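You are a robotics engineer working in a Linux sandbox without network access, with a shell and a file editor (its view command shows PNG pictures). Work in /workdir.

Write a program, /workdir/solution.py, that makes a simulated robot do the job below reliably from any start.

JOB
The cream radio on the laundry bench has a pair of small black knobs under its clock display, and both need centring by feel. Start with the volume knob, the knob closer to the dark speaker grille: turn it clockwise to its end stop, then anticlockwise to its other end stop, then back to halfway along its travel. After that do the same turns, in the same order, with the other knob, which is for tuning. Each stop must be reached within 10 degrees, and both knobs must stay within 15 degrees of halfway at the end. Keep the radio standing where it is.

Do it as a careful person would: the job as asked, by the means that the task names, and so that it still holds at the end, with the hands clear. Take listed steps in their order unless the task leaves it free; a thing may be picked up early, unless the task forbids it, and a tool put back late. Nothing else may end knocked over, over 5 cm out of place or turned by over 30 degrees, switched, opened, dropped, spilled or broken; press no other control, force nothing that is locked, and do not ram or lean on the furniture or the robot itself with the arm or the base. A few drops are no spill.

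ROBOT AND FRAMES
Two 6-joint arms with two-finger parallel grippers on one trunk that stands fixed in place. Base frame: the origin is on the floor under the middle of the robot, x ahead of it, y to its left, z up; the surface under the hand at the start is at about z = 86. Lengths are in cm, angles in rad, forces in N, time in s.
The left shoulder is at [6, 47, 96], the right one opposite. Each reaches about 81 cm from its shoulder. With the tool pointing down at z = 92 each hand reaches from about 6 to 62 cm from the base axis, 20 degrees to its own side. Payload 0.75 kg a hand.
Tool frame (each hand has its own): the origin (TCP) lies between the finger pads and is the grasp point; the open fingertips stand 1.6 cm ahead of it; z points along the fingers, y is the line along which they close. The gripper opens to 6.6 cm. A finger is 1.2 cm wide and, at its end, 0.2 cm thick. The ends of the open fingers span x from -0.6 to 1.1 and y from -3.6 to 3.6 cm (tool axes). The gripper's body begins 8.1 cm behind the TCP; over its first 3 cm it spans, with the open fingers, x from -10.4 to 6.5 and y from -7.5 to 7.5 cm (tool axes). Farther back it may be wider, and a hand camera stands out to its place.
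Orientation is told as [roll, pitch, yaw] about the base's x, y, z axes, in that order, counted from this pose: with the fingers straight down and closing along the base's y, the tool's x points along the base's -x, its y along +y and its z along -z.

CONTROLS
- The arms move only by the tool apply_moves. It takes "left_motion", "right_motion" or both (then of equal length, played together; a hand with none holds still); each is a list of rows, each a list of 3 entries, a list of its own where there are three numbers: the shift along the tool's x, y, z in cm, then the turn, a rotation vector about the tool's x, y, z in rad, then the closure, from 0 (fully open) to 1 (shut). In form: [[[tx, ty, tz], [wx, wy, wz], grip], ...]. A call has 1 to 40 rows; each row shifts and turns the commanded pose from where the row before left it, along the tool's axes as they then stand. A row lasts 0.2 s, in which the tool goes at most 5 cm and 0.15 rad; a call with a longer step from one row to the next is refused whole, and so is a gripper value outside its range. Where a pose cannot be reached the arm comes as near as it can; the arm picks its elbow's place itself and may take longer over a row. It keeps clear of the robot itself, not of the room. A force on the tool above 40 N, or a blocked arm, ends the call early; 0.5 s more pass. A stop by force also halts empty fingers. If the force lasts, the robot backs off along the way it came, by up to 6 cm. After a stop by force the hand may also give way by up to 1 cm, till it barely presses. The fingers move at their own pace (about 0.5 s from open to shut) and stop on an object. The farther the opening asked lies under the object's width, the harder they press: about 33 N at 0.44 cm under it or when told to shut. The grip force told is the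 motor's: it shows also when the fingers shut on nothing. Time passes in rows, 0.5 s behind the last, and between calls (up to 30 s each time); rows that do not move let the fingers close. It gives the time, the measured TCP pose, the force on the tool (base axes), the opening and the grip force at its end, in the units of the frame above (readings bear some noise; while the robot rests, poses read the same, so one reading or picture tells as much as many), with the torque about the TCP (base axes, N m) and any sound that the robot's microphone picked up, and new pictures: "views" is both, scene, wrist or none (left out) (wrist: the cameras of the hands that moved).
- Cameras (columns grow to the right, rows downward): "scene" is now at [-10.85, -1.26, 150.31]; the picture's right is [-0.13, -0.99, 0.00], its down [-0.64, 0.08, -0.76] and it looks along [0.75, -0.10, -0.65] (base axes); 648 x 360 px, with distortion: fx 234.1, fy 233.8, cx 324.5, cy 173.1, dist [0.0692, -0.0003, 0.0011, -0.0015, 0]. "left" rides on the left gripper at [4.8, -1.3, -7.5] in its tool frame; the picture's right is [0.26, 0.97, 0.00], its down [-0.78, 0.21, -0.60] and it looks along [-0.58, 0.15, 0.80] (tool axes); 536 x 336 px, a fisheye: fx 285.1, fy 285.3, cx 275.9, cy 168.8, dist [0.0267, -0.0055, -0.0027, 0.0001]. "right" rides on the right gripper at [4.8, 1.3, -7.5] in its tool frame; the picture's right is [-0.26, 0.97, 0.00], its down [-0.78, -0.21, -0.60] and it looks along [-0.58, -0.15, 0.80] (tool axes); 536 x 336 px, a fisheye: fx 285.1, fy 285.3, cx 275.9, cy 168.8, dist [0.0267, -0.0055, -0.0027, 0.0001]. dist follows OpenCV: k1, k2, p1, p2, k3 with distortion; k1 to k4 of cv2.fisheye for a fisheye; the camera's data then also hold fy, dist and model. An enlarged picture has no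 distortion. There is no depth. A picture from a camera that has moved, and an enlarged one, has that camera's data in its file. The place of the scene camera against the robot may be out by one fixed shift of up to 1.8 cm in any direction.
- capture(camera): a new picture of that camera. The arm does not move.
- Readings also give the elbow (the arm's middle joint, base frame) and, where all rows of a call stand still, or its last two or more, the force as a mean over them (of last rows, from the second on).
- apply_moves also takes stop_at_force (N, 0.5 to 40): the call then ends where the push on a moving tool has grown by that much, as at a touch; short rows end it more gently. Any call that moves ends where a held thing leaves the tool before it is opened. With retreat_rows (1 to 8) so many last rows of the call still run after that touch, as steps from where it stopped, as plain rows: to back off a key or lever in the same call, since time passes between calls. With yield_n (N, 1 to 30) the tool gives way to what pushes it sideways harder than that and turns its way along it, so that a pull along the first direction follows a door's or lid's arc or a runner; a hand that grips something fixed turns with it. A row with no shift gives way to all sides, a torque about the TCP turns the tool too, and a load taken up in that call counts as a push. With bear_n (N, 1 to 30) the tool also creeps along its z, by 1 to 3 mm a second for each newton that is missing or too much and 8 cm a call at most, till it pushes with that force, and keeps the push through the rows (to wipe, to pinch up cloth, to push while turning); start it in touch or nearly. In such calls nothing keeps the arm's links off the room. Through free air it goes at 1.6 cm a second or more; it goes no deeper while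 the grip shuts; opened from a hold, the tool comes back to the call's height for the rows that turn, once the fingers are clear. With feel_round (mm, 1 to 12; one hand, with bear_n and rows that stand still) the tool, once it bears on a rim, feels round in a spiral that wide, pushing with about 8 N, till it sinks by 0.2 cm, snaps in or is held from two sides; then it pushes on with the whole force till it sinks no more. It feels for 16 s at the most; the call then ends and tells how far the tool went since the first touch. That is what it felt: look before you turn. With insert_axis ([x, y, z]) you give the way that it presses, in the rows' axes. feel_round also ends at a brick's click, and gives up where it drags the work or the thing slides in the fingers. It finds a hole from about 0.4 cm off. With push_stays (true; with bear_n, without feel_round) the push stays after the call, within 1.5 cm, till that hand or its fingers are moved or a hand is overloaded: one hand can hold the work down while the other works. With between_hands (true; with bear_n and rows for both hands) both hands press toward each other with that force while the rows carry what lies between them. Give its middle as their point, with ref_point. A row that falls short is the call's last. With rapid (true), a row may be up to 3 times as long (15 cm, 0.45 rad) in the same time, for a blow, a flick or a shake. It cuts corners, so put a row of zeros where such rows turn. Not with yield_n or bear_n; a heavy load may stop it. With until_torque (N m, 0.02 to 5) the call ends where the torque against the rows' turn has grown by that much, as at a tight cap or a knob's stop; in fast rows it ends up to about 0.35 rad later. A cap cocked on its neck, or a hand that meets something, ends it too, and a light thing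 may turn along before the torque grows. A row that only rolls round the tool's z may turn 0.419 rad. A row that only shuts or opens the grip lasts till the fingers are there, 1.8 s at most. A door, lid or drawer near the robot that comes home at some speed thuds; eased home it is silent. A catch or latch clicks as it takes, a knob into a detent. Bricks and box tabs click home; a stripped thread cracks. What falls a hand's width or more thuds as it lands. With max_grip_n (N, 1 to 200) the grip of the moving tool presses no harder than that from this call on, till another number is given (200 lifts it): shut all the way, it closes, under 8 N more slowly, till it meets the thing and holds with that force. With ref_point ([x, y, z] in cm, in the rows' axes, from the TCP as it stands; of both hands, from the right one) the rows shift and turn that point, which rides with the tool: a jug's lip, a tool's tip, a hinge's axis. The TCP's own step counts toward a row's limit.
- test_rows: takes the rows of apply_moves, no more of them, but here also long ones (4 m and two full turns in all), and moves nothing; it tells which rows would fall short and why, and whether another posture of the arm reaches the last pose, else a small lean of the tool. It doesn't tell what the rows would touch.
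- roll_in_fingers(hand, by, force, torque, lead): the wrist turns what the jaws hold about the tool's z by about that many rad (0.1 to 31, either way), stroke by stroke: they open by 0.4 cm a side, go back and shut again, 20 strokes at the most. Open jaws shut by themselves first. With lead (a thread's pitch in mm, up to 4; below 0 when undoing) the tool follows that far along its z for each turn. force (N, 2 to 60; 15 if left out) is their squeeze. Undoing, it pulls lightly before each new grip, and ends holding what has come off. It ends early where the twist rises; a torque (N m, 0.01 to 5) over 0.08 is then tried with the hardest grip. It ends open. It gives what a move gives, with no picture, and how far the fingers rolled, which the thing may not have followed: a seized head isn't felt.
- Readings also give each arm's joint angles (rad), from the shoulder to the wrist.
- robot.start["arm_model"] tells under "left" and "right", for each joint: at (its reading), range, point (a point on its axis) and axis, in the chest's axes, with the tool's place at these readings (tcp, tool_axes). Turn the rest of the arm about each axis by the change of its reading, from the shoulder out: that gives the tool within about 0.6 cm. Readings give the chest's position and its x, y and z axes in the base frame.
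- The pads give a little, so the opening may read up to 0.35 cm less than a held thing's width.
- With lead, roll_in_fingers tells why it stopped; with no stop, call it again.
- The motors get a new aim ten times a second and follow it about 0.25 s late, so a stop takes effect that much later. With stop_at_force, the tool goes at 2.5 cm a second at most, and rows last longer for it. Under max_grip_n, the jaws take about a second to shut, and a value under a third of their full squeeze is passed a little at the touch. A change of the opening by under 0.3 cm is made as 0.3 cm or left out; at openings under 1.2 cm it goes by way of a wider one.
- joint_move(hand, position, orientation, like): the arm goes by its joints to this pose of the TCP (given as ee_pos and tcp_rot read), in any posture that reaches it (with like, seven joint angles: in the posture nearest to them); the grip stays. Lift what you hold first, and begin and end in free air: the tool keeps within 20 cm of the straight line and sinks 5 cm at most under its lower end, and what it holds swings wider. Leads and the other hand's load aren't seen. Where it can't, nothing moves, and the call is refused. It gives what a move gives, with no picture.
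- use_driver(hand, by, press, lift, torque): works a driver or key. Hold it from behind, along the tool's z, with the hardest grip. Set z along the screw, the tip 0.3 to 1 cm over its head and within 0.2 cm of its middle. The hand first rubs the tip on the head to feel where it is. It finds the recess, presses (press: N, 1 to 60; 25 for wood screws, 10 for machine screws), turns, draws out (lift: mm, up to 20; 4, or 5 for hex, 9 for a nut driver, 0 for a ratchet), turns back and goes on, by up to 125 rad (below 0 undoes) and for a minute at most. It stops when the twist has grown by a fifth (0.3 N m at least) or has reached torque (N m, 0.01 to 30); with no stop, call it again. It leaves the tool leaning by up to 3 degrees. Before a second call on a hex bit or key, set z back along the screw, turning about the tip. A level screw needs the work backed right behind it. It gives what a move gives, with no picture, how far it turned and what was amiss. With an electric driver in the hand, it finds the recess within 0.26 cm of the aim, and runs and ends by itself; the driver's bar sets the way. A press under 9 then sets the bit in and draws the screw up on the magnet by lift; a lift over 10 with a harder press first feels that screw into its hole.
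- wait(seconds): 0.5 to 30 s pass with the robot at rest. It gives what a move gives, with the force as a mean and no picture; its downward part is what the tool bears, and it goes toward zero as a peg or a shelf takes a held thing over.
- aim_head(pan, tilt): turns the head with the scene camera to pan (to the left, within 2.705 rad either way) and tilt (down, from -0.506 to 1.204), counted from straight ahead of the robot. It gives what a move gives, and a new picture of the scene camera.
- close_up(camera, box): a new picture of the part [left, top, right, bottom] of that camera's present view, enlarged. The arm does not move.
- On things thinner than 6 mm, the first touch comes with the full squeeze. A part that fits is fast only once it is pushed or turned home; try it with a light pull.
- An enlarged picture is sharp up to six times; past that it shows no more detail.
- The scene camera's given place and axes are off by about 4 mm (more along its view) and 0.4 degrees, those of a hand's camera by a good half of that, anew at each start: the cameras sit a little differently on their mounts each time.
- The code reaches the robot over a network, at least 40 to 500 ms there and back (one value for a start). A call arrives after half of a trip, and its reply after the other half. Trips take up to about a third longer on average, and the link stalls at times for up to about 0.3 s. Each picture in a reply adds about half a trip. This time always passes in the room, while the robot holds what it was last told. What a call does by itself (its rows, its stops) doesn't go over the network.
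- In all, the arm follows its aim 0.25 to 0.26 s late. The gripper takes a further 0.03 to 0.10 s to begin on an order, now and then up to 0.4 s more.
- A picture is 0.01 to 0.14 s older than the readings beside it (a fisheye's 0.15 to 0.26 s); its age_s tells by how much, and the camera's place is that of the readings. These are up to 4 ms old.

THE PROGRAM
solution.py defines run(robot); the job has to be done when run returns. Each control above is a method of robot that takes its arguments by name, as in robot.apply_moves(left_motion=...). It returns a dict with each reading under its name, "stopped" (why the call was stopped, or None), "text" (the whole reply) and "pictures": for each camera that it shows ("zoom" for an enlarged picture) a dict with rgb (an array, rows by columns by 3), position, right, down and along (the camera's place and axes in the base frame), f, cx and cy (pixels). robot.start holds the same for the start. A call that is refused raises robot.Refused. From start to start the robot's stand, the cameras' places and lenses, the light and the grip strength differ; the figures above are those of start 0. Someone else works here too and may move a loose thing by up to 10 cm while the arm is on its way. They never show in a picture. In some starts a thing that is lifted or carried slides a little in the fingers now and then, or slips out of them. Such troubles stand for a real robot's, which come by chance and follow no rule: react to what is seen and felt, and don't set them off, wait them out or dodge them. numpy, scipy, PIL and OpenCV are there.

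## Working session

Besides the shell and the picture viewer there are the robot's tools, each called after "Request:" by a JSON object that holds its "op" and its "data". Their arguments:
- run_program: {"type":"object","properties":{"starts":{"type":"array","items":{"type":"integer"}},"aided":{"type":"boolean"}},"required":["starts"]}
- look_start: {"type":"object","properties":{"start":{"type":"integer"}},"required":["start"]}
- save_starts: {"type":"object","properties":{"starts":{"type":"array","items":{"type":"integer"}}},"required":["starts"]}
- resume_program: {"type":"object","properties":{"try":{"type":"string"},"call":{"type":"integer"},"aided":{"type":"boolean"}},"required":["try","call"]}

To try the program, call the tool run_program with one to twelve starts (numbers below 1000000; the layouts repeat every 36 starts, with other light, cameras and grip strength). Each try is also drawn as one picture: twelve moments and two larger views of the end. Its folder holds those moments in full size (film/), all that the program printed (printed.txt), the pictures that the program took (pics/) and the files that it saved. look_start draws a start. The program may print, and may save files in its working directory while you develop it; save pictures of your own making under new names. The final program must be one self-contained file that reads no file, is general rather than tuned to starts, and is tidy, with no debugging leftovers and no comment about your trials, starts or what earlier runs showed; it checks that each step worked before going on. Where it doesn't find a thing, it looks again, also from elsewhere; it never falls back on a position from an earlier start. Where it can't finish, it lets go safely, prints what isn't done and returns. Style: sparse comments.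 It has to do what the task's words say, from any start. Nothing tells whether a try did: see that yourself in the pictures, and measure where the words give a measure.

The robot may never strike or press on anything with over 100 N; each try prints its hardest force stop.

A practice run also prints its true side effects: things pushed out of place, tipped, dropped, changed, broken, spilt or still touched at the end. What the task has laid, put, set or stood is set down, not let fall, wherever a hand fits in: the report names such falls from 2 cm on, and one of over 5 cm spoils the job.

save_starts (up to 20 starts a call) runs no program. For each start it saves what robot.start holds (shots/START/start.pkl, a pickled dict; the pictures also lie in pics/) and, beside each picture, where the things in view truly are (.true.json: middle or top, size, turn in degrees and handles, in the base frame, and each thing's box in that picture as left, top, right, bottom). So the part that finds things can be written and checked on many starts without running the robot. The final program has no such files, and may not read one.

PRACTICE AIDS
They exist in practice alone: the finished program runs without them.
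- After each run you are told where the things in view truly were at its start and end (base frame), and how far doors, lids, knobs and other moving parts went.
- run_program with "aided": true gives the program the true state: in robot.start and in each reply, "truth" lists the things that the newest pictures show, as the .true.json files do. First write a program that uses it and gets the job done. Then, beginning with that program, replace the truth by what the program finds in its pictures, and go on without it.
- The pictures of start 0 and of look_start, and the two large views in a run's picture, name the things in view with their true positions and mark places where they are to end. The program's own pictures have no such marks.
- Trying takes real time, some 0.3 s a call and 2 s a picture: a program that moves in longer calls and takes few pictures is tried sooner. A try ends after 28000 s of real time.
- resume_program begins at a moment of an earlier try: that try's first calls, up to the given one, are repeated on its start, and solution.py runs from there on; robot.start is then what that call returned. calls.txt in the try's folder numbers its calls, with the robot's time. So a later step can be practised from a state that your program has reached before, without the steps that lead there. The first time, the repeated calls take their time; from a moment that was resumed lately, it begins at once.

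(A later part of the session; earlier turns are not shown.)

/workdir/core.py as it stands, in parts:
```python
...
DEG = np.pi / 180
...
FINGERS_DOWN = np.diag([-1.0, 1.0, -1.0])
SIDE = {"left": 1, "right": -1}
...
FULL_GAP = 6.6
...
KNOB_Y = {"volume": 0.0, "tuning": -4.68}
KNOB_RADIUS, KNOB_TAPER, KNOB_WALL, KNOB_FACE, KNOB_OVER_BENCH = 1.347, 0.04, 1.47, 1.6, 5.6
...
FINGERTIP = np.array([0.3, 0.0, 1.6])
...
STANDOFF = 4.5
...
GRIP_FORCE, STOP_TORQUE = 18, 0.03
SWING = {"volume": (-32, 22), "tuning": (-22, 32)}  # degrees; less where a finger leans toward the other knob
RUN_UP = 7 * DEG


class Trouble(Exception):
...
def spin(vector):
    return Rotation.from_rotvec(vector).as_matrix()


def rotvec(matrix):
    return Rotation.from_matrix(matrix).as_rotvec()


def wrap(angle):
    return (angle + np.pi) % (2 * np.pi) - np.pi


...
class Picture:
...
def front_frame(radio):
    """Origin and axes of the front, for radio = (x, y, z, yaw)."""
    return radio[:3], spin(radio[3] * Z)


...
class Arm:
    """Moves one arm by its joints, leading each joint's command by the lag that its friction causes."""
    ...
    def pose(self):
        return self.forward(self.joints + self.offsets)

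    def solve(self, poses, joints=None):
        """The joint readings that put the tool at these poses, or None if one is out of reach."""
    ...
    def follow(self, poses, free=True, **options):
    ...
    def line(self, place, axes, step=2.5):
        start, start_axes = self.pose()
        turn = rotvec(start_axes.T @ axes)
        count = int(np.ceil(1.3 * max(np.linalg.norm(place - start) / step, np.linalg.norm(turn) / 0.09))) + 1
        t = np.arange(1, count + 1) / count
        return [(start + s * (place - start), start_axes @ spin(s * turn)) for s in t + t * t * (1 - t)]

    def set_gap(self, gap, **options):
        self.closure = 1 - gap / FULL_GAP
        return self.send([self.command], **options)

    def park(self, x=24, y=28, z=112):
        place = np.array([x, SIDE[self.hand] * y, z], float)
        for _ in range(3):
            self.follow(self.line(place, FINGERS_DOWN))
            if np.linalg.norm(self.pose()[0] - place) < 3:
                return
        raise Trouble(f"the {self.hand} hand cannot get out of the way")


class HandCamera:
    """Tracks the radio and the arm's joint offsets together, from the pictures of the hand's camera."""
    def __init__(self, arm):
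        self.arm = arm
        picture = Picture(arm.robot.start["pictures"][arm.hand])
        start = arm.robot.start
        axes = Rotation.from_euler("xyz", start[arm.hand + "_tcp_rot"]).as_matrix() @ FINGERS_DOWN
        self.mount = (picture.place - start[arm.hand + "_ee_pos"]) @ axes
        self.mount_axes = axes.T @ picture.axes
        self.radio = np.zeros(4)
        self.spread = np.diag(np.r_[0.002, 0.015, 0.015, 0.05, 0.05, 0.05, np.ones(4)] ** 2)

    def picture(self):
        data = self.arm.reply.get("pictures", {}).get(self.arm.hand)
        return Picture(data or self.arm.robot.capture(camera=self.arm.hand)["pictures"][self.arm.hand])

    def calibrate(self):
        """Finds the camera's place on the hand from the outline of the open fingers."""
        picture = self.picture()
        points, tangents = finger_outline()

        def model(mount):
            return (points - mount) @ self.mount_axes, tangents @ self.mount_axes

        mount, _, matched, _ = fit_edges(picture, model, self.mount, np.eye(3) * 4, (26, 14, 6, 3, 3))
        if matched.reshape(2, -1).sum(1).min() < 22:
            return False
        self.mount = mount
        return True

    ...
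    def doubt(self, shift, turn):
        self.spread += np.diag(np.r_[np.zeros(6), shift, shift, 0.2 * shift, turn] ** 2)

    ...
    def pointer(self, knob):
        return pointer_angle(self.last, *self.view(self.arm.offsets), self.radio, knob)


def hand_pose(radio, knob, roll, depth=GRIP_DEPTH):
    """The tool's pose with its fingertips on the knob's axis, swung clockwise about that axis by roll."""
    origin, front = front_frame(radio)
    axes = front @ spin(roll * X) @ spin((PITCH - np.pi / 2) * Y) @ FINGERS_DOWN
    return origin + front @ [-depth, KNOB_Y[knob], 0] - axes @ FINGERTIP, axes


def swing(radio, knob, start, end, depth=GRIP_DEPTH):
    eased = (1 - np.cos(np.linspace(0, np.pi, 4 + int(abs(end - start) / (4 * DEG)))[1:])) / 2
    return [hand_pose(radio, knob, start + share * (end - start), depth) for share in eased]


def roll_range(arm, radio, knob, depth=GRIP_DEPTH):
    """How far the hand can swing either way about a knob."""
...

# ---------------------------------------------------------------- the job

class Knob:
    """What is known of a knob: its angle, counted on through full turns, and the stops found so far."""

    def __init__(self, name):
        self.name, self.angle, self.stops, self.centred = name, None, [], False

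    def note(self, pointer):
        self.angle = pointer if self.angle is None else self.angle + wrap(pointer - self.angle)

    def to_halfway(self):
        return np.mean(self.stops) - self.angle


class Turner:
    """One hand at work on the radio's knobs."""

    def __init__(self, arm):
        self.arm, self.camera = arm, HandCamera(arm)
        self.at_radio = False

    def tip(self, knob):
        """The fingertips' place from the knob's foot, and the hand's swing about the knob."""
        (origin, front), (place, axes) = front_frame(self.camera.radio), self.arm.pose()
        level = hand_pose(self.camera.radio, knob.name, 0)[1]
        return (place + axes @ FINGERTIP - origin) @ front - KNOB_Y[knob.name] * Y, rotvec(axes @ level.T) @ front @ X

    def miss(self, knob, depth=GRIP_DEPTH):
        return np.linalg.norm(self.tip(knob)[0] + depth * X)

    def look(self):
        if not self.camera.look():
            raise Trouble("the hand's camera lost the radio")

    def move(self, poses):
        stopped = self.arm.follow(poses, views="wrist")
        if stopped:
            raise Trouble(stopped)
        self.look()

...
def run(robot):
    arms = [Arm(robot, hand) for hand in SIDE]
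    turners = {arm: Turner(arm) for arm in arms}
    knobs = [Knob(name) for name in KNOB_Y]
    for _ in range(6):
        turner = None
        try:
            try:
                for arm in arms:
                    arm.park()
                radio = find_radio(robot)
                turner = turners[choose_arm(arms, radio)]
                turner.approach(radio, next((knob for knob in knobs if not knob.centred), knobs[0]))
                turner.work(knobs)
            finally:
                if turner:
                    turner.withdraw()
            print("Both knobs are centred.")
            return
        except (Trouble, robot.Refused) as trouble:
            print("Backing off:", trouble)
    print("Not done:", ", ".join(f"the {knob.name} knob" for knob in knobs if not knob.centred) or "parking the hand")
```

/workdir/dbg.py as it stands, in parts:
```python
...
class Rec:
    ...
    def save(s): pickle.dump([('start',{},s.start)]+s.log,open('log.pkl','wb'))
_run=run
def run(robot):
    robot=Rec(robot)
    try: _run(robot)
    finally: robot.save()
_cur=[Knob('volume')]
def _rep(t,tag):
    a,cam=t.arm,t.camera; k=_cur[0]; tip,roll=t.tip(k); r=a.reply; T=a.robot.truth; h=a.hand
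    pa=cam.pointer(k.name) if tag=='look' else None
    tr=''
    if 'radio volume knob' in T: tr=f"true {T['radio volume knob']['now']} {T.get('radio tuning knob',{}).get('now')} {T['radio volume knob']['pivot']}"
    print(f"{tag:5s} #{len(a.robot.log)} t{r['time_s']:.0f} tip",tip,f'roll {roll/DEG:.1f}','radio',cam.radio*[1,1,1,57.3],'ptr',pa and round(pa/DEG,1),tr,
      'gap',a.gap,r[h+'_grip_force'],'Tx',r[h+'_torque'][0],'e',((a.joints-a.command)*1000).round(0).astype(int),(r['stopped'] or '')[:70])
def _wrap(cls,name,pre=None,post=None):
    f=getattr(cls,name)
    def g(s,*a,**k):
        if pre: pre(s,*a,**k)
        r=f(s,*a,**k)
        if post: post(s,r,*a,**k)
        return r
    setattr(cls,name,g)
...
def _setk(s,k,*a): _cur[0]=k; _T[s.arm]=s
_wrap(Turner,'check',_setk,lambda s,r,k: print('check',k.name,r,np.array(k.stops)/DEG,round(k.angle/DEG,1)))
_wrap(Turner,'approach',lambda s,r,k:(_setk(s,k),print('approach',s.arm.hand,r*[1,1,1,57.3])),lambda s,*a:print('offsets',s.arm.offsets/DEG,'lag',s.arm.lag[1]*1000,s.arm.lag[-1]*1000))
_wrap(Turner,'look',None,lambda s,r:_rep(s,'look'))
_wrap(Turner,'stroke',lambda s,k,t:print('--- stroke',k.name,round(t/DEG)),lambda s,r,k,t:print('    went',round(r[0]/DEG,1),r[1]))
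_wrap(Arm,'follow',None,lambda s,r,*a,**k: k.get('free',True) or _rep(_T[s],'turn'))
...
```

```bash
cd /workdir && python3 - <<'EOF'
s=open('core.py').read()
a=s.index('# ---------------------------------------------------------------- the job')
s=s[:a]+'''# ---------------------------------------------------------------- the job

class Knob:
    """What is known of a knob: its angle, counted on through full turns, and the stops found so far."""

    def __init__(self, name):
        self.name, self.angle, self.stops, self.centred = name, None, [], False

    def note(self, pointer):
        if pointer is not None:
            self.angle = pointer if self.angle is None else self.angle + wrap(pointer - self.angle)
        return pointer is not None

    def to_halfway(self):
        return np.mean(self.stops) - self.angle


class Turner:
    """One hand at work on the radio's knobs."""

    def __init__(self, robot, hand):
        self.arm = Arm(robot, hand)
        self.camera = HandCamera(self.arm)
        self.at_radio, self.home, self.turns_taken = False, None, 0

    def merit(self, radio):
        room = min(np.ptp(roll_range(self.arm, radio, knob)) for knob in KNOB_Y)
        own_side = SIDE[self.arm.hand] * (radio[1] + KNOB_Y["tuning"] / 2)
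        return min(room / DEG, 45) + 0.5 * own_side - 3 * self.turns_taken

    def tip(self, knob):
        """The fingertips' place, from the knob's foot."""
        (origin, front), (place, axes) = front_frame(self.camera.radio), self.arm.pose()
        return (place + axes @ FINGERTIP - origin) @ front - KNOB_Y[knob.name] * Y

    def miss(self, knob, depth=GRIP_DEPTH):
        return np.linalg.norm(self.tip(knob) + depth * X)

    def roll(self):
        radio = self.camera.radio
        return rotvec(self.arm.pose()[1] @ hand_pose(radio, "volume", 0)[1].T) @ front_frame(radio)[1] @ X

    def look(self):
        if not self.camera.look():
            raise Trouble("the hand's camera lost the radio")

    def move(self, poses):
        stopped = self.arm.follow(poses, views="wrist")
        if stopped:
            raise Trouble(stopped)
        self.look()

    def stand_before(self, knob, depth, step, tolerance):
        for _ in range(3):
            self.move(self.arm.line(*hand_pose(self.camera.radio, knob.name, 0, depth), step=step))
            if self.miss(knob, depth) < tolerance:
                return
        raise Trouble(f"the hand cannot line up with the {knob.name} knob")

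    def approach(self, radio, knob):
        arm, camera = self.arm, self.camera
        self.turns_taken += 1
        for spot in ((26, 22, 104), (22, 34, 102), None):
            if camera.calibrate():
                break
            if spot is None:
                raise Trouble("the hand's camera cannot make out the fingers")
            arm.park(*spot)
        camera.radio = radio
        camera.doubt(2, 0.1)
        paths = (arm.line(*hand_pose(radio + [0, 0, 2, 0], knob.name, 0, depth)) for depth in (14, 11, 8))
        path = next((path for path in paths if arm.solve(path)), None)
        if path is None:
            raise Trouble("the hand cannot get in front of the radio")
        self.at_radio = True
        self.move(path)
        self.stand_before(knob, 8, 2.5, 2)
        self.stand_before(knob, STANDOFF, 1.5, 1.5)
        arm.set_gap(LOOSE_GAP)
        # Views from both ends of the swing tell the arm's errors from the radio's place.
        for roll in (*roll_range(arm, camera.radio, knob.name, STANDOFF), 0):
            self.move(swing(camera.radio, knob.name, self.roll(), roll, STANDOFF))
        self.home = camera.radio[:3]

    def read(self, knob):
        for _ in range(3):
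            if knob.note(self.camera.pointer(knob.name)):
                return
            roll, depth = self.roll(), -self.tip(knob)[0]
            self.move(swing(self.camera.radio, knob.name, roll, roll - np.copysign(12 * DEG, roll), depth))
        raise Trouble(f"the {knob.name} knob's pointer cannot be made out")

    def line_up(self, knob, start, way):
        """Swings the open fingers to the start of a stroke, arriving in the stroke's own direction."""
        back = start - way * RUN_UP
        for tolerance in (0.25, 0.3, 0.35, 0.45):
            if self.miss(knob) > 1.2:
                break
            radio = self.camera.radio
            self.move(swing(radio, knob.name, self.roll(), back) + swing(radio, knob.name, back, start))
            knob.note(self.camera.pointer(knob.name))
            if self.miss(knob) < tolerance:
                return
        raise Trouble(f"the fingers cannot line up with the {knob.name} knob")

    def arc(self, knob, turn):
        """Poses round the knob's axis, with a slight lean that keeps the radio from creeping."""
        (origin, front), (place, axes) = front_frame(self.camera.radio), self.arm.pose()
        if np.linalg.norm(self.home - origin) > 1.5:
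            self.home = origin
        lean = np.clip(0.5 * (self.home - origin), -0.15, 0.15) * [1, 1, 0]
        foot = origin + front @ Y * KNOB_Y[knob.name]
        shares = np.linspace(0, 1, 2 + int(abs(turn) / (4 * DEG)))[1:]
        turns = spin(np.outer(shares * turn, front @ X))
        return [(foot + turned @ (place - foot) + share * lean, turned @ axes) for share, turned in zip(shares, turns)]

    def check_grip(self, knob):
        if abs(self.arm.gap - 2 * KNOB_RADIUS) > 0.4:
            raise Trouble(f"the fingers do not have the {knob.name} knob")

    def stroke(self, knob, turn, torque=STOP_TORQUE):
        """Grips, turns and lets go. Tells how far the knob went, and whether it resisted."""
        arm, way = self.arm, np.sign(turn)
        low, high = roll_range(arm, self.camera.radio, knob.name)
        if high - low < 30 * DEG:
            raise Trouble(f"the hand has no room to turn the {knob.name} knob")
        turn = way * min(abs(turn), high - low - RUN_UP)
        self.line_up(knob, (low + high + way * RUN_UP - turn) / 2, way)
        first_angle, first_roll = knob.angle, self.roll()
        arm.set_gap(0, max_grip_n=GRIP_FORCE)
        self.check_grip(knob)
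        stopped = arm.follow(self.arc(knob, turn), free=False, until_torque=torque)
        if stopped and "torque" not in stopped:
            raise Trouble(stopped)
        self.check_grip(knob)
        rolled = way * (self.roll() - first_roll)
        arm.set_gap(LOOSE_GAP, views="wrist")
        self.camera.doubt(0.3, 0.02)
        self.look()
        self.read(knob)
        went = way * (knob.angle - first_angle)
        return went, bool(stopped) or went < rolled - 9 * DEG

    def find_stop(self, knob, way):
        """Turns till the knob resists, and till a short, firmer stroke takes it no farther."""
        resisted, farthest = False, way * knob.angle
        for _ in range(24):
            testing = resisted
            turn, torque = (18 * DEG, 3 * STOP_TORQUE) if testing else (np.pi, STOP_TORQUE)
            went, resisted = self.stroke(knob, way * turn, torque)
            farthest = max(farthest, way * knob.angle)
            if testing and resisted and went < 5 * DEG:
                return way * farthest
        raise Trouble(f"no end stop was felt on the {knob.name} knob")

    def centre(self, knob):
        self.stand_before(knob, 2.4, 0.8, 0.45)
        self.stand_before(knob, GRIP_DEPTH, 0.5, 0.6)
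        for way in (CLOCKWISE, -CLOCKWISE)[len(knob.stops):]:
            knob.stops.append(self.find_stop(knob, way))
        if abs(knob.stops[0] - knob.stops[1]) < 90 * DEG:
            knob.stops = []
            raise Trouble(f"the {knob.name} knob's stops lie too close together to be its ends")
        for _ in range(10):
            if abs(knob.to_halfway()) < 4 * DEG:
                break
            self.stroke(knob, knob.to_halfway())
        self.move(self.arm.line(*hand_pose(self.camera.radio, knob.name, self.roll(), STANDOFF), step=0.8))

    def is_centred(self, knob):
        self.stand_before(knob, STANDOFF, 1.5, 1.5)
        self.read(knob)
        knob.centred = len(knob.stops) == 2 and abs(knob.to_halfway()) < 8 * DEG
        return knob.centred

    def finish(self, knob):
        for _ in range(3):
            if self.is_centred(knob):
                return
            self.centre(knob)
        raise Trouble(f"the {knob.name} knob does not stay at halfway")

    def withdraw(self):
        arm = self.arm
        if arm.closure > 0.5:
            arm.set_gap(LOOSE_GAP)
        if self.at_radio:
            (origin, front), (place, axes) = front_frame(self.camera.radio), arm.pose()
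            depth = (origin - place) @ front @ X
            for clear in (12, 9, 6):
                path = arm.line(place - front @ X * max(clear - depth, 0) + 0.3 * Z, axes, step=1.2)
                if arm.solve(path):
                    arm.follow(path)
                    break
            self.at_radio = False
        arm.park()


def attempt(robot, turners, knobs):
    for turner in turners:
        turner.withdraw()
    radio = find_radio(robot)
    turner = max(turners, key=lambda candidate: candidate.merit(radio))
    try:
        turner.approach(radio, knobs[0])
        # The second round makes sure that work on one knob has not disturbed the other.
        for knob in 2 * knobs:
            turner.finish(knob)
    finally:
        turner.withdraw()


def run(robot):
    turners = [Turner(robot, hand) for hand in SIDE]
    knobs = [Knob("volume"), Knob("tuning")]
    for _ in range(6):
        try:
            attempt(robot, turners, knobs)
        except (Trouble, robot.Refused) as trouble:
            print("Backing off:", trouble)
        else:
            print("Both knobs are centred.")
            return
    undone = [f"centring the {knob.name} knob" for knob in knobs if not knob.centred]
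    print("Not done:", ", ".join(undone) or "the last check")
'''
s=s.replace('''RUN_UP = 7 * DEG
''','''RUN_UP = 7 * DEG
CLOCKWISE = 1
''')
s=s.replace('''            if np.linalg.norm(self.pose()[0] - place) < 3:
                return
''','''            if np.linalg.norm(self.pose()[0] - place) < 3:
                if self.closure:
                    self.set_gap(FULL_GAP)
                return
''')
s=s.replace('''        self.radio = np.zeros(4)
''','''        self.radio, self.last = np.zeros(4), picture
''')
s=s.replace('''        picture = Picture(arm.robot.start["pictures"][arm.hand])
        start = arm.robot.start
        axes = Rotation.from_euler("xyz", start[arm.hand + "_tcp_rot"]).as_matrix() @ FINGERS_DOWN
        self.mount = (picture.place - start[arm.hand + "_ee_pos"]) @ axes
        self.mount_axes = axes.T @ picture.axes
''','''        picture = self.picture()
        self.mount = (picture.place - arm.read_place) @ arm.read_axes
        self.mount_axes = arm.read_axes.T @ picture.axes
''')
open('core.py','w').write(s)

d=open('dbg.py').read()
d=d.replace("tip,roll=t.tip(k);","tip,roll=t.tip(k),t.roll();").replace("_wrap(Turner,'check',","_wrap(Turner,'is_centred',")
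d=d.replace("lambda s,k,t:print('--- stroke'","lambda s,k,t,*a:print('--- stroke'").replace("lambda s,r,k,t:print('    went'","lambda s,r,k,t,*a:print('    went'")
d=d.replace("    finally: robot.save()","    finally:\n        robot.save(); open('detail.txt','w').write('\\n'.join(_out))")
d=d.replace("_run=run\n","_run=run\n_out=[]; _print=print\ndef print(*a):\n    t=' '.join(map(str,a)); _out.append(t)\n    if t.startswith(('Back','Not d','Both','approach','inject','check','calib')): _print(t)\n")
open('dbg.py','w').write(d)
EOF
cat > exp4.py <<'EOF'
_find=find_radio; _nf=[0]; _ns=[0]
_errs=[[0,9,0,0],[9,0,0,0],[-7,-6,0,.3],[2,-4.7,0,0]]
def find_radio(robot):
    r=_find(robot); _nf[0]+=1
    if _nf[0]==1:
        e=_errs[int(round(robot.start['left_ee_pos'][0]*100))%4]; print('inject wrong place',e); r=r+e
    return r
_cg=Turner.check_grip
def _check(s,k):
    _ns[0]+=1
    if _ns[0] in (20,49): print('inject trouble while gripping'); raise Trouble('injected')
    _cg(s,k)
Turner.check_grip=_check
EOF
cat core.py dbg.py exp4.py > solution.py; python3 -m py_compile solution.py; rm -rf runs/009*/pics runs/010*/pics; python3 -c "
import pickle
for s in range(9,20):
    st=pickle.load(open(f'shots/{s}/start.pkl','rb')); print(s,int(round(st['left_ee_pos'][0]*100))%4,end='; ')
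"; awk 'length>120' core.py
```

```text
9 3; 10 3; 11 0; 12 0; 13 3; 14 3; 15 0; 16 2; 17 3; 18 1; 19 3;             self.take(self.robot.apply_moves(**{self.hand + "_motion": batch}, views="none" if rows else views, **options))
```

Request:
{"op": "run_program", "data": {"starts": [9,11,16,18], "aided": true}}

```text
start 9: the program ran to its end; ended at 592 s after 221 calls; force stops 0; side effects: none; picture: runs/011_start9/film.png
truly, at the start (base frame, cm): radio volume knob middle [40.0, -4.7, 91.6], turned to 20.0 degrees (shut 0.0, open 270.0); radio tuning knob middle [40.0, -9.4, 91.6], turned to 90.0 degrees (shut 0.0, open 270.0); radio middle [45.1, 0.5, 95.6], turned -90.0 degrees; stud press lever middle [55.3, -13.0, 116.9], turned to -0.0 degrees (shut 0.0, open 32.0); stud press ram middle [64.4, -13.0, 97.6], slid to -0.0 (shut 0.0, open 3.1); white napkin middle [66.5, 23.9, 88.2], its own corners [[52.2, 38.4, 88.3], [52.1, 10.3, 88.3], [80.3, 9.9, 88.3], [80.4, 38.0, 88.3]], 100% lying open; pressing board middle [66.5, 24.0, 87.1], turned -90.0 degrees; ultrasonic cleaner time button middle [65.8, -32.5, 97.8], slid to -0.0 (shut 0.0, open 0.2); yellow bib middle [56.9, -36.9, 86.1], its own corners [[49.1, -48.0, 86.1], [64.2, -48.0, 86.1], [64.6, -26.3, 86.1], [48.9, -26.2, 86.1]], 100% lying open
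truly, at the end (base frame, cm): radio volume knob middle [39.8, -5.1, 91.6], turned to 135.0 degrees (shut 0.0, open 270.0); radio tuning knob middle [39.9, -9.8, 91.6], turned to 133.5 degrees (shut 0.0, open 270.0); stud press lever middle [55.3, -13.0, 116.9], turned to -0.0 degrees (shut 0.0, open 32.0); radio middle [44.9, 0.2, 95.6], turned -89.0 degrees; yellow bib middle [56.9, -36.9, 86.1], its own corners [[49.1, -48.0, 86.1], [64.2, -48.0, 86.1], [64.6, -26.3, 86.1], [48.9, -26.2, 86.1]], 100% lying open; ultrasonic cleaner time button middle [65.8, -32.5, 97.8], slid to -0.0 (shut 0.0, open 0.2)
truly, parts that move: radio volume knob turns from 0 (shut) to 270 (open) degrees: 20 at the start, -0 to 270 on the way, 135 at the end; radio tuning knob turns from 0 (shut) to 270 (open) degrees: 90 at the start, 0 to 270 on the way, 133.5 at the end; stud press lever turns from 0 (shut) to 32 (open) degrees: -0 at the start, -0 to -0 on the way, -0 at the end; stud press ram slides from 0 (shut) to 31 (open) mm: -0 at the start, -0 to -0 on the way, -0 at the end; ultrasonic cleaner time button slides from 0 (shut) to 2 (open) mm: -0 at the start, -0 to -0 on the way, -0 at the end
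inject wrong place [2, -4.7, 0, 0]
approach right [42.76 -9.79 92.21  0.01]
calibrate True [ 4.27  1.17 -7.05]
Backing off: the hand's camera lost the radio
approach right [40.75 -5.09 92.21  0.02]
calibrate True [ 4.27  1.17 -7.05]
check volume False [] 20.3
inject trouble while gripping
Backing off: injected
approach right [40.69 -5.12 92.19  0.08]
calibrate True [ 4.3   1.18 -7.13]
check volume False [268.69] 133.4
check volume True [268.69   0.74] 134.7
check tuning False [] 90.8
inject trouble while gripping
Backing off: injected
approach right [40.62 -5.38 92.2   0.56]
calibrate True [ 4.27  1.17 -7.05]
check volume True [268.69   0.74] 135.3
check tuning False [269.] 269.4
check tuning True [269.     0.58] 133.5
check volume True [268.69   0.74] 135.1
check tuning True [269.     0.58] 134.0
Both knobs are centred.

start 11: the program ran to its end; ended at 572 s after 221 calls; force stops 0; side effects: none; picture: runs/011_start11/film.png
truly, at the start (base frame, cm): radio volume knob middle [40.0, 0.3, 91.6], turned to 20.0 degrees (shut 0.0, open 270.0); radio tuning knob middle [40.0, -4.4, 91.6], turned to 90.0 degrees (shut 0.0, open 270.0); radio middle [45.1, 5.5, 95.6], turned -90.0 degrees; stud press lever middle [55.3, -8.0, 116.9], turned to -0.0 degrees (shut 0.0, open 32.0); stud press ram middle [64.4, -8.0, 97.6], slid to -0.0 (shut 0.0, open 3.1); white napkin middle [66.5, 28.9, 88.2], its own corners [[52.2, 43.4, 88.3], [52.1, 15.3, 88.3], [80.3, 14.9, 88.3], [80.4, 43.0, 88.3]], 100% lying open; pressing board middle [66.5, 29.0, 87.1], turned -90.0 degrees; yellow bib middle [56.9, -31.9, 86.1], its own corners [[49.1, -43.0, 86.1], [64.2, -43.0, 86.1], [64.6, -21.3, 86.1], [48.9, -21.2, 86.1]], 100% lying open; ultrasonic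 cleaner time button middle [65.8, -27.5, 97.8], slid to -0.0 (shut 0.0, open 0.2)
truly, at the end (base frame, cm): radio volume knob middle [39.8, -0.3, 91.6], turned to 133.7 degrees (shut 0.0, open 270.0); radio tuning knob middle [39.9, -5.0, 91.6], turned to 134.4 degrees (shut 0.0, open 270.0); radio middle [44.8, 5.0, 95.6], turned -89.0 degrees; stud press lever middle [55.3, -8.0, 116.9], turned to -0.0 degrees (shut 0.0, open 32.0); yellow bib middle [56.9, -31.9, 86.1], its own corners [[49.1, -43.0, 86.1], [64.2, -43.0, 86.1], [64.6, -21.3, 86.1], [48.9, -21.2, 86.1]], 100% lying open; ultrasonic cleaner time button middle [65.8, -27.5, 97.8], slid to -0.0 (shut 0.0, open 0.2); silver bangle middle [54.4, -48.5, 86.3], turned 0.0 degrees
truly, parts that move: radio volume knob turns from 0 (shut) to 270 (open) degrees: 20 at the start, -0 to 270 on the way, 133.7 at the end; radio tuning knob turns from 0 (shut) to 270 (open) degrees: 90 at the start, 0 to 270 on the way, 134.4 at the end; stud press lever turns from 0 (shut) to 32 (open) degrees: -0 at the start, -0 to -0 on the way, -0 at the end; stud press ram slides from 0 (shut) to 31 (open) mm: -0 at the start, -0 to -0 on the way, -0 at the end; ultrasonic cleaner time button slides from 0 (shut) to 2 (open) mm: -0 at the start, -0 to -0 on the way, -0 at the end
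inject wrong place [0, 9, 0, 0]
approach left [40.64  8.45 92.21 -0.08]
calibrate True [ 4.92 -1.32 -7.38]
Backing off: the hand's camera lost the radio
approach right [40.64 -0.55 92.21 -0.09]
calibrate True [ 4.87  1.3  -7.29]
check volume False [] 20.4
inject trouble while gripping
Backing off: injected
approach right [40.55 -0.8  92.21  0.51]
calibrate True [ 4.87  1.3  -7.28]
check volume False [268.67] 134.1
check volume True [268.67   0.44] 134.2
check tuning False [] 90.4
inject trouble while gripping
Backing off: injected
approach right [40.46 -1.03 92.21  0.88]
calibrate True [ 4.89  1.31 -7.34]
check volume True [268.67   0.44] 133.8
check tuning False [268.92] 269.6
check tuning True [268.92   0.69] 134.7
check volume True [268.67   0.44] 134.3
check tuning True [268.92   0.69] 134.3
Both knobs are centred.

start 16: the program ran to its end; ended at 584 s after 218 calls; force stops 0; side effects: none; picture: runs/011_start16/film.png
truly, at the start (base frame, cm): radio volume knob middle [40.0, 5.3, 91.6], turned to 20.0 degrees (shut 0.0, open 270.0); radio tuning knob middle [40.0, 0.6, 91.6], turned to 90.0 degrees (shut 0.0, open 270.0); radio middle [45.1, 10.5, 95.6], turned -90.0 degrees; stud press lever middle [55.3, -3.0, 116.9], turned to -0.0 degrees (shut 0.0, open 32.0); stud press ram middle [64.4, -3.0, 97.6], slid to -0.0 (shut 0.0, open 3.1); yellow bib middle [56.9, -26.9, 86.1], its own corners [[49.1, -38.0, 86.1], [64.2, -38.0, 86.1], [64.6, -16.3, 86.1], [48.9, -16.2, 86.1]], 100% lying open; ultrasonic cleaner time button middle [65.8, -22.5, 97.8], slid to -0.0 (shut 0.0, open 0.2); white napkin middle [66.5, 33.9, 88.2], its own corners [[52.2, 48.4, 88.3], [52.1, 20.3, 88.3], [80.3, 19.9, 88.3], [80.4, 48.0, 88.3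]], 100% lying open; pressing board middle [66.5, 34.0, 87.1], turned -90.0 degrees
truly, at the end (base frame, cm): radio volume knob middle [39.7, 5.3, 91.6], turned to 133.9 degrees (shut 0.0, open 270.0); radio tuning knob middle [39.6, 0.6, 91.6], turned to 135.1 degrees (shut 0.0, open 270.0); radio middle [44.9, 10.5, 95.6], turned -91.0 degrees; stud press lever middle [55.3, -3.0, 116.9], turned to -0.0 degrees (shut 0.0, open 32.0); yellow bib middle [56.9, -26.9, 86.1], its own corners [[49.1, -38.0, 86.1], [64.2, -38.0, 86.1], [64.6, -16.3, 86.1], [48.9, -16.2, 86.1]], 100% lying open; silver bangle middle [54.4, -43.5, 86.3], turned 0.0 degrees; ultrasonic cleaner time button middle [65.8, -22.5, 97.8], slid to -0.0 (shut 0.0, open 0.2)
truly, parts that move: radio volume knob turns from 0 (shut) to 270 (open) degrees: 20 at the start, -0 to 270 on the way, 133.9 at the end; radio tuning knob turns from 0 (shut) to 270 (open) degrees: 90 at the start, 0 to 270 on the way, 135.1 at the end; stud press lever turns from 0 (shut) to 32 (open) degrees: -0 at the start, -0 to -0 on the way, -0 at the end; stud press ram slides from 0 (shut) to 31 (open) mm: -0 at the start, -0 to -0 on the way, -0 at the end; ultrasonic cleaner time button slides from 0 (shut) to 2 (open) mm: -0 at the start, -0 to -0 on the way, -0 at the end
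inject wrong place [-7, -6, 0, 0.3]
approach right [34.76 -1.59 91.61 17.57]
calibrate True [ 4.7   1.32 -7.15]
Backing off: the hand's camera lost the radio
approach left [41.76  4.41 91.61  0.38]
calibrate True [ 4.97 -1.46 -7.79]
check volume False [] 18.7
inject trouble while gripping
Backing off: injected
approach left [41.65  4.41 91.61  0.11]
calibrate True [ 4.97 -1.46 -7.79]
check volume False [269.25] 134.1
check volume True [269.25  -1.93] 134.9
check tuning False [] 90.5
inject trouble while gripping
Backing off: injected
approach right [41.53  4.47 91.6  -0.33]
calibrate True [ 4.7   1.32 -7.15]
check volume True [269.25  -1.93] 134.1
check tuning False [270.28] 269.7
check tuning True [270.28   0.73] 134.9
check volume True [269.25  -1.93] 134.1
check tuning True [270.28   0.73] 134.8
Both knobs are centred.

start 18: the program ran to its end; ended at 559 s after 216 calls; force stops 0; side effects: none; picture: runs/011_start18/film.png
truly, at the start (base frame, cm): radio volume knob middle [40.0, 5.3, 91.6], turned to 20.0 degrees (shut 0.0, open 270.0); radio tuning knob middle [40.0, 0.6, 91.6], turned to 90.0 degrees (shut 0.0, open 270.0); radio middle [45.1, 10.5, 95.6], turned -90.0 degrees; stud press lever middle [55.3, -3.0, 116.9], turned to -0.0 degrees (shut 0.0, open 32.0); stud press ram middle [64.4, -3.0, 97.6], slid to -0.0 (shut 0.0, open 3.1); yellow bib middle [56.9, -26.9, 86.1], its own corners [[49.1, -38.0, 86.1], [64.2, -38.0, 86.1], [64.6, -16.3, 86.1], [48.9, -16.2, 86.1]], 100% lying open; ultrasonic cleaner time button middle [65.8, -22.5, 97.8], slid to -0.0 (shut 0.0, open 0.2); silver bangle middle [54.4, -43.5, 86.3], turned 0.0 degrees; ultrasonic cleaner middle [71.6, -30.0, 91.8], turned -90.0 degrees;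 ultrasonic cleaner lid middle [73.4, -30.0, 98.1], turned to -0.0 degrees (shut 0.0, open 100.0); white napkin middle [66.5, 33.9, 88.2], its own corners [[52.2, 48.4, 88.3], [52.1, 20.3, 88.3], [80.3, 19.9, 88.3], [80.4, 48.0, 88.3]], 100% lying open
truly, at the end (base frame, cm): radio volume knob middle [39.4, 5.1, 91.6], turned to 132.0 degrees (shut 0.0, open 270.0); radio tuning knob middle [39.4, 0.4, 91.6], turned to 134.1 degrees (shut 0.0, open 270.0); radio middle [44.6, 10.3, 95.6], turned -90.0 degrees; stud press lever middle [55.3, -3.0, 116.9], turned to -0.0 degrees (shut 0.0, open 32.0); yellow bib middle [56.9, -26.9, 86.1], its own corners [[49.1, -38.0, 86.1], [64.2, -38.0, 86.1], [64.6, -16.3, 86.1], [48.9, -16.2, 86.1]], 100% lying open; silver bangle middle [54.4, -43.5, 86.3], turned 0.0 degrees
truly, parts that move: radio volume knob turns from 0 (shut) to 270 (open) degrees: 20 at the start, 0 to 270 on the way, 132 at the end; radio tuning knob turns from 0 (shut) to 270 (open) degrees: 90 at the start, 0 to 270 on the way, 134.1 at the end; stud press lever turns from 0 (shut) to 32 (open) degrees: -0 at the start, -0 to -0 on the way, -0 at the end; stud press ram slides from 0 (shut) to 31 (open) mm: -0 at the start, -0 to -0 on the way, -0 at the end; ultrasonic cleaner time button slides from 0 (shut) to 2 (open) mm: -0 at the start, -0 to -0 on the way, -0 at the end; ultrasonic cleaner lid turns from 0 (shut) to 100 (open) degrees: -0 at the start, -0 to -0 on the way, -0 at the end
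inject wrong place [9, 0, 0, 0]
approach left [50.95  5.9  92.17 -0.05]
calibrate True [ 5.   -1.39 -7.55]
Backing off: the hand's camera lost the radio
approach left [41.95  5.9  92.17 -0.05]
calibrate True [ 5.01 -1.39 -7.56]
check volume False [] 18.4
inject trouble while gripping
Backing off: injected
approach right [41.74  5.88 92.15 -0.55]
calibrate True [ 4.64  1.23 -7.43]
check volume False [269.37] 134.1
check volume True [269.37   0.82] 132.2
check tuning False [] 90.4
inject trouble while gripping
Backing off: injected
approach left [41.66  5.7  92.15 -0.09]
calibrate True [ 5.   -1.39 -7.55]
check volume True [269.37   0.82] 133.0
check tuning False [269.14] 268.9
check tuning True [269.14  -2.23] 135.1
check volume True [269.37   0.82] 133.8
check tuning True [269.14  -2.23] 135.3
Both knobs are centred.
```

```bash
cd /workdir && wc -l core.py && sed -n 1,330p core.py
```

```text
705 core.py
"""Centre the radio's volume knob and then its tuning knob between their end stops."""
import cv2
import numpy as np
from scipy.ndimage import gaussian_filter, map_coordinates
from scipy.spatial.transform import Rotation

DEG = np.pi / 180
X, Y, Z = np.eye(3)
FINGERS_DOWN = np.diag([-1.0, 1.0, -1.0])
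SIDE = {"left": 1, "right": -1}
BENCH_Z = 86.0
FULL_GAP = 6.6

# The radio's front, in cm: origin at the volume knob's foot, x into the radio, y left, z up.
KNOB_Y = {"volume": 0.0, "tuning": -4.68}
KNOB_RADIUS, KNOB_TAPER, KNOB_WALL, KNOB_FACE, KNOB_OVER_BENCH = 1.347, 0.04, 1.47, 1.6, 5.6
DISPLAY = (-5.68, 1.0, 4.29, 7.47)
GRILLE = (3.26, 16.46, -2.8, 8.12)

# A finger's outline as its camera sees it, in tool axes, with y counted outward from the gap.
FINGER = np.array([[1.515, 1.41, -1.5], [0.915, 0, 1.6], [-0.12, 0, 1.6], [-1.37, 0.33, -2.0]])
FINGERTIP = np.array([0.3, 0.0, 1.6])

PITCH = 28 * DEG  # keeps the gripper's body off the bench
GRIP_DEPTH = 0.8  # from the fingertips to the radio's front
STANDOFF = 4.5
LOOSE_GAP = 3.5  # clears both the knob and its neighbour
GRIP_FORCE, STOP_TORQUE = 18, 0.03
SWING = {"volume": (-32, 22), "tuning": (-22, 32)}  # degrees; less where a finger leans toward the other knob
RUN_UP = 7 * DEG
CLOCKWISE = 1


class Trouble(Exception):
    pass


def spin(vector):
    return Rotation.from_rotvec(vector).as_matrix()


def rotvec(matrix):
    return Rotation.from_matrix(matrix).as_rotvec()


def wrap(angle):
    return (angle + np.pi) % (2 * np.pi) - np.pi


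# ---------------------------------------------------------------- pictures

class Picture:
    def __init__(self, data):
        self.data = data
        self.rgb = data["rgb"].astype(np.float32)
        self.grey = gaussian_filter(self.rgb.mean(2), 0.6)
        self.free = np.ones(self.grey.shape, np.float32)
        self.place = np.array(data["position"], float)
        self.axes = spin(rotvec(np.column_stack([data["right"], data["down"], data["along"]])))

    def pixels(self, points):
        """Projects points given in the camera's axes."""
        x, y, z = np.moveaxis(points, -1, 0)
        data = self.data
        if data.get("model") == "fisheye":
            r = np.hypot(x, y) + 1e-9
            angle = np.arctan2(r, z)
            scale = angle * np.polyval([*data["dist"][::-1], 1], angle ** 2) / r
            a, b = x * scale, y * scale
        else:
            a, b = x / np.maximum(z, 0.1), y / np.maximum(z, 0.1)
            if data.get("model"):
                k1, k2, p1, p2, k3 = data["dist"]
                r2 = np.minimum(a * a + b * b, 9)
                scale = 1 + r2 * (k1 + r2 * (k2 + r2 * k3))
                a, b = (a * scale + 2 * p1 * a * b + p2 * (r2 + 2 * a * a),
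                        b * scale + 2 * p2 * a * b + p1 * (r2 + 2 * b * b))
        return np.stack([a * data["f"] + data["cx"], b * data.get("fy", data["f"]) + data["cy"]], -1)

    def read(self, pixels, image=None, order=1):
        image = self.grey if image is None else image
        return map_coordinates(image, [pixels[..., 1], pixels[..., 0]], order=order)

    def shows(self, pixels, order=1):
        return self.read(pixels, self.free, order) > 0.99

    def edges(self, pixels, normals, reach):
        """The strongest step from dark to light along each normal; also which were found and in view."""
        offsets = np.arange(-reach - 3, reach + 3.01, 0.5)
        line = pixels[:, None] + offsets[:, None] * normals[:, None]
        value, shown = self.read(line), self.shows(line)
        inner, outer, slope = value[:, :-12], value[:, 12:], value[:, 8:-4] - value[:, 4:-8]
        shown = shown[:, :-12] & shown[:, 12:]
        strength = np.where(shown & (outer > 1.5 * inner + 8), slope / (outer + 10), 0)
        row, best = np.arange(len(pixels)), strength.argmax(1)
        inside = np.clip(best, 1, strength.shape[1] - 2)
        found = (strength[row, best] > 0.08) & (best == inside)
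        before, peak, after = (slope[row, inside + k] for k in (-1, 0, 1))
        fraction = np.clip((before - after) / (2 * np.minimum(before + after - 2 * peak, -1e-6)), -1, 1)
        # Blur lets the light side bleed a quarter of a pixel into the dark.
        shift = offsets[6:-6][inside] + 0.5 * fraction + 0.25
        return pixels + shift[:, None] * normals, found, shown[:, shown.shape[1] // 2]

    def contrast(self, inner, outer):
        """How well each row of point pairs lies dark within and light without."""
        inner, outer = self.pixels(inner), self.pixels(outer)
        dark, light = self.read(inner, order=0), self.read(outer, order=0)
        gain = np.minimum((light - dark) / (light + dark + 10), 0.45) - 0.15
        return (gain * self.shows(inner, 0) * self.shows(outer, 0)).sum(-1)


def fit_edges(picture, model, state, information, reaches):
    """Fits model(state) -> (edge points, tangents, in camera axes) to a picture, given a Gaussian prior."""
    prior = state
    for reach in reaches:
        points, tangents = model(state)
        pixels = picture.pixels(points)
        along = picture.pixels(points + 0.01 * tangents) - pixels
        normals = np.c_[-along[:, 1], along[:, 0]] / np.linalg.norm(along, axis=1)[:, None]
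        edge, found, shown = picture.edges(pixels, normals, reach)

        def misfit(s):
            return ((picture.pixels(model(s)[0]) - edge) * normals).sum(1)

        slopes = np.array([misfit(state + d) - misfit(state - d) for d in np.eye(len(state)) * 1e-5]).T / 2e-5
        for _ in range(3):
            error = misfit(state)
            weighted = slopes.T * found / (1 + (4 * error / reach) ** 2) ** 2
            total = weighted @ slopes + information
            state = state - np.linalg.solve(total, weighted @ error + information @ (state - prior))
    return state, total, found & (np.abs(misfit(state)) < 1.2), shown


def finger_outline():
    points, tangents = [], []
    for side in (-1, 1):
        corners = (FINGER + Y * FULL_GAP / 2) * [1, side, 1]
        for a, b, count in zip(corners, corners[1:], (14, 8, 14)):
            for t in (np.arange(count) + 1) / (count + 1):
                points.append(a + t * (b - a))
                tangents.append(side * (b - a))
    return np.array(points), np.array(tangents)


def radio_outline():
    """Points round the dark parts of the front, their outward normals, walls and part numbers."""
    rows = []
    for part, y in enumerate(KNOB_Y.values()):
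        for angle in np.arange(40) * np.pi / 20:
            c, s = np.cos(angle), np.sin(angle)
            rows.append([y + KNOB_RADIUS * c, KNOB_RADIUS * s, c, s, KNOB_WALL, KNOB_TAPER, part])
    for part, (y0, y1, z0, z1), height, across, up in ((2, DISPLAY, 0.02, 20, 10), (3, GRILLE, 0.05, 20, 24)):
        for y in np.linspace(y0 + 0.4, y1 - 0.4, across):
            rows += [[y, z0, 0, -1, height, 0, part], [y, z1, 0, 1, height, 0, part]]
        for z in np.linspace(z0 + 0.4, z1 - 0.4, up):
            rows += [[y0, z, -1, 0, height, 0, part], [y1, z, 1, 0, height, 0, part]]
    rows = np.array(rows)
    feet, normals = np.insert(rows[:, :2], 0, 0, axis=1), np.insert(rows[:, 2:4], 0, 0, axis=1)
    return feet, normals, -rows[:, 4:5] * X - rows[:, 5:6] * normals, rows[:, 6].astype(int)


FEET, NORMALS, WALLS, PARTS = radio_outline()
TANGENTS = np.cross(NORMALS, X)


def silhouette(eye):
    sight = eye - FEET
    sight = sight - WALLS * ((sight * WALLS).sum(1) / (WALLS ** 2).sum(1))[:, None]
    return FEET + WALLS * ((sight * NORMALS).sum(1) < 0)[:, None]


def front_frame(radio):
    """Origin and axes of the front, for radio = (x, y, z, yaw)."""
    return radio[:3], spin(radio[3] * Z)


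def outline_in_view(place, axes, radio):
    origin, front = front_frame(radio)
    points = silhouette((place - origin) @ front)
    return (points @ front.T + origin - place) @ axes, TANGENTS @ front.T @ axes


def search_radio(picture, place, axes, radio, shifts, yaws, rolls=(0,), margin=0.4):
    """Tries every shift and yaw of the radio and roll of the camera; gives the best radio and roll."""
    best = (-np.inf, radio, 0)
    for yaw in yaws:
        origin, front = front_frame(radio + [0, 0, 0, yaw])
        points = silhouette((place - origin) @ front)[::3]
        for roll in rolls:
            turned = front @ spin(roll * X)
            inner, outer = (((points + m * NORMALS[::3]) @ turned.T + origin - place) @ axes for m in (-margin, margin))
            moved = (shifts @ axes)[:, None]
            score = picture.contrast((inner + moved).astype(np.float32), (outer + moved).astype(np.float32))
            if score.max() > best[0]:
                best = (score.max(), radio + [*shifts[score.argmax()], yaw], roll)
    return best[1:]


def grid(*axes):
    """All combinations of offsets, each axis given as (span either way, step)."""
    steps = [np.arange(-span, span + 1e-6, step) for span, step in axes]
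    return np.stack(np.meshgrid(*steps), -1).reshape(-1, len(axes))


def pointer_angle(picture, place, axes, radio, knob):
    """The white pointer's angle clockwise from straight up, or None if it is not clearly seen."""
    origin, front = front_frame(radio)
    angle, radius = np.meshgrid(np.arange(360) * DEG, np.linspace(0.7, 1.1, 5))
    face = np.stack([0 * angle - KNOB_FACE, KNOB_Y[knob] - radius * np.sin(angle), radius * np.cos(angle)], -1)
    ring = picture.read(picture.pixels((face @ front.T + origin - place) @ axes))
    ring = gaussian_filter(np.sort(ring, 0)[:3].mean(0), 2, mode="wrap")
    ring -= np.median(ring)
    peak = ring.argmax()
    ring = np.roll(ring, 180 - peak)
    if ring[180] < 20 or max(ring[:150].max(), ring[211:].max()) > 0.5 * ring[180]:
        return None
    weight = np.maximum(ring[160:201] - 0.4 * ring[180], 0)
    return (peak + weight @ np.arange(-20, 21) / weight.sum()) * DEG


def find_radio(robot):
    """The radio's place as the head's camera sees it."""
    middle = np.array([42, 0, BENCH_Z + KNOB_OVER_BENCH, 0])
    shifts, yaws = grid((18, 0.75), (30, 0.6), (0, 1)), np.arange(-30, 31, 10) * DEG
    for pan, tilt in ((0, 0.8), (0.3, 0.7), (-0.3, 0.7), (0, 1.0)):
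        scene = Picture(robot.aim_head(pan=pan, tilt=tilt)["pictures"]["scene"])
        radio, _ = search_radio(scene, scene.place, scene.axes, middle, shifts, yaws, margin=0.5)
        pixels = scene.pixels(outline_in_view(scene.place, scene.axes, radio)[0])
        box = np.clip([pixels.min(0) - 14, pixels.max(0) + 14], 0, scene.grey.shape[::-1]).astype(int)
        if np.min(box[1] - box[0]) < 30:
            continue
        zoom = Picture(robot.close_up(camera="scene", box=box.ravel().tolist())["pictures"]["zoom"])
        radio, _, matched, _ = fit_edges(zoom, lambda state: outline_in_view(zoom.place, zoom.axes, state),
                                         radio, np.diag([0.1, 0.1, 25, 10]), (20, 12, 6, 4))
        if matched.mean() > 0.6:
            return radio
    raise Trouble("the radio is not to be seen")


# ---------------------------------------------------------------- the arm

class Arm:
    """Moves one arm by its joints, leading each joint's command by the lag that its friction causes."""
    JOINTS = [0, 1, 3, 4, 5, 6]

    def __init__(self, robot, hand):
        self.robot, self.hand = robot, hand
        model, chest = robot.start["arm_model"][hand], np.array(robot.start["chest position"])
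        self.zero, self.limits, pivots, axes = (
            np.array(model[key], float)[self.JOINTS] for key in ("at", "range", "point", "axis"))
        self.pivots, self.axes = pivots + chest, axes / np.linalg.norm(axes, axis=1)[:, None]
        self.tool = np.array(model["tcp"]) + chest, spin(rotvec(np.array(model["tool_axes"]).T))
        self.lag = {1: np.array([-3, -8, -8, -3, -3, -3]) / 1000, -1: np.array([3, 32, 6, 3, 7, 3]) / 1000}
        self.heading = np.zeros(6)
        self.offsets = np.zeros(6)
        self.closure = 0.0
        self.take(robot.start)
        self.command, self.command_known = self.joints, True

    def forward(self, joints, with_jacobian=False):
        turn, shift, lines = np.eye(3), np.zeros(3), []
        steps = spin(self.axes * (joints - self.zero)[:, None])
        for axis, pivot, step in zip(self.axes, self.pivots, steps):
            lines.append((turn @ axis, turn @ pivot + shift))
            shift, turn = shift + turn @ (pivot - step @ pivot), turn @ step
        place, axes = turn @ self.tool[0] + shift, turn @ self.tool[1]
        if not with_jacobian:
            return place, axes
        directions, points = np.array(lines).transpose(1, 0, 2)
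        return place, axes, np.c_[np.cross(directions, place - points), directions].T

    def inverse(self, place, axes, joints):
        for _ in range(60):
            now, now_axes, jacobian = self.forward(joints, True)
            error = np.r_[place - now, rotvec(axes @ now_axes.T)]
            if np.abs(error).max() < 1e-4:
                return joints
            step = np.linalg.lstsq(jacobian, error, rcond=None)[0]
            joints = joints + step * min(1, 0.3 / np.abs(step).max())
        return None

    def take(self, reply):
        self.reply = reply
        self.gap = reply[self.hand + "_finger_gap"]
        self.read_place = np.array(reply[self.hand + "_ee_pos"], float)
        self.read_axes = Rotation.from_euler("xyz", reply[self.hand + "_tcp_rot"]).as_matrix() @ FINGERS_DOWN
        coarse = np.array(reply[self.hand + "_joint angles"], float)[self.JOINTS]
        fine = self.inverse(self.read_place, self.read_axes, coarse)
        self.joints = coarse if fine is None or np.abs(fine - coarse).max() > 0.02 else fine

    def pose(self):
        return self.forward(self.joints + self.offsets)

    def solve(self, poses, joints=None):
        """The joint readings that put the tool at these poses, or None if one is out of reach."""
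        path, joints = [], self.joints if joints is None else joints
        for place, axes in poses:
            joints = self.inverse(place, axes, joints + self.offsets)
            if joints is None:
                return None
            joints = joints - self.offsets
            if np.any(joints < self.limits[:, 0] + 0.04) or np.any(joints > self.limits[:, 1] - 0.04):
                return None
            path.append(joints)
        return path

    def lags(self, heading):
        return np.where(heading > 0, self.lag[1], np.where(heading < 0, self.lag[-1], 0))

    def send(self, commands, views="none", **options):
        rows = []
        place, axes = self.forward(self.command)
        for start, end in zip([self.command] + commands, commands):
            goal, goal_axes = self.forward(end)
            count = 1 + int(max(np.linalg.norm(goal - place) / 4.5, np.linalg.norm(rotvec(axes.T @ goal_axes)) / 0.14))
            for joints in np.linspace(start, end, count + 1)[1:]:
                goal, goal_axes = self.forward(joints)
                rows.append([((goal - place) @ axes).tolist(), rotvec(axes.T @ goal_axes).tolist(), self.closure])
                place, axes = goal, goal_axes
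        while rows:
            batch, rows = rows[:40], rows[40:]
            self.take(self.robot.apply_moves(**{self.hand + "_motion": batch}, views="none" if rows else views, **options))
            if self.reply["stopped"]:
                self.command, self.heading, self.command_known = self.joints, np.zeros(6), False
                return self.reply["stopped"]
        self.command = commands[-1]
        return None

    def follow(self, poses, free=True, **options):
        path = self.solve(poses)
```

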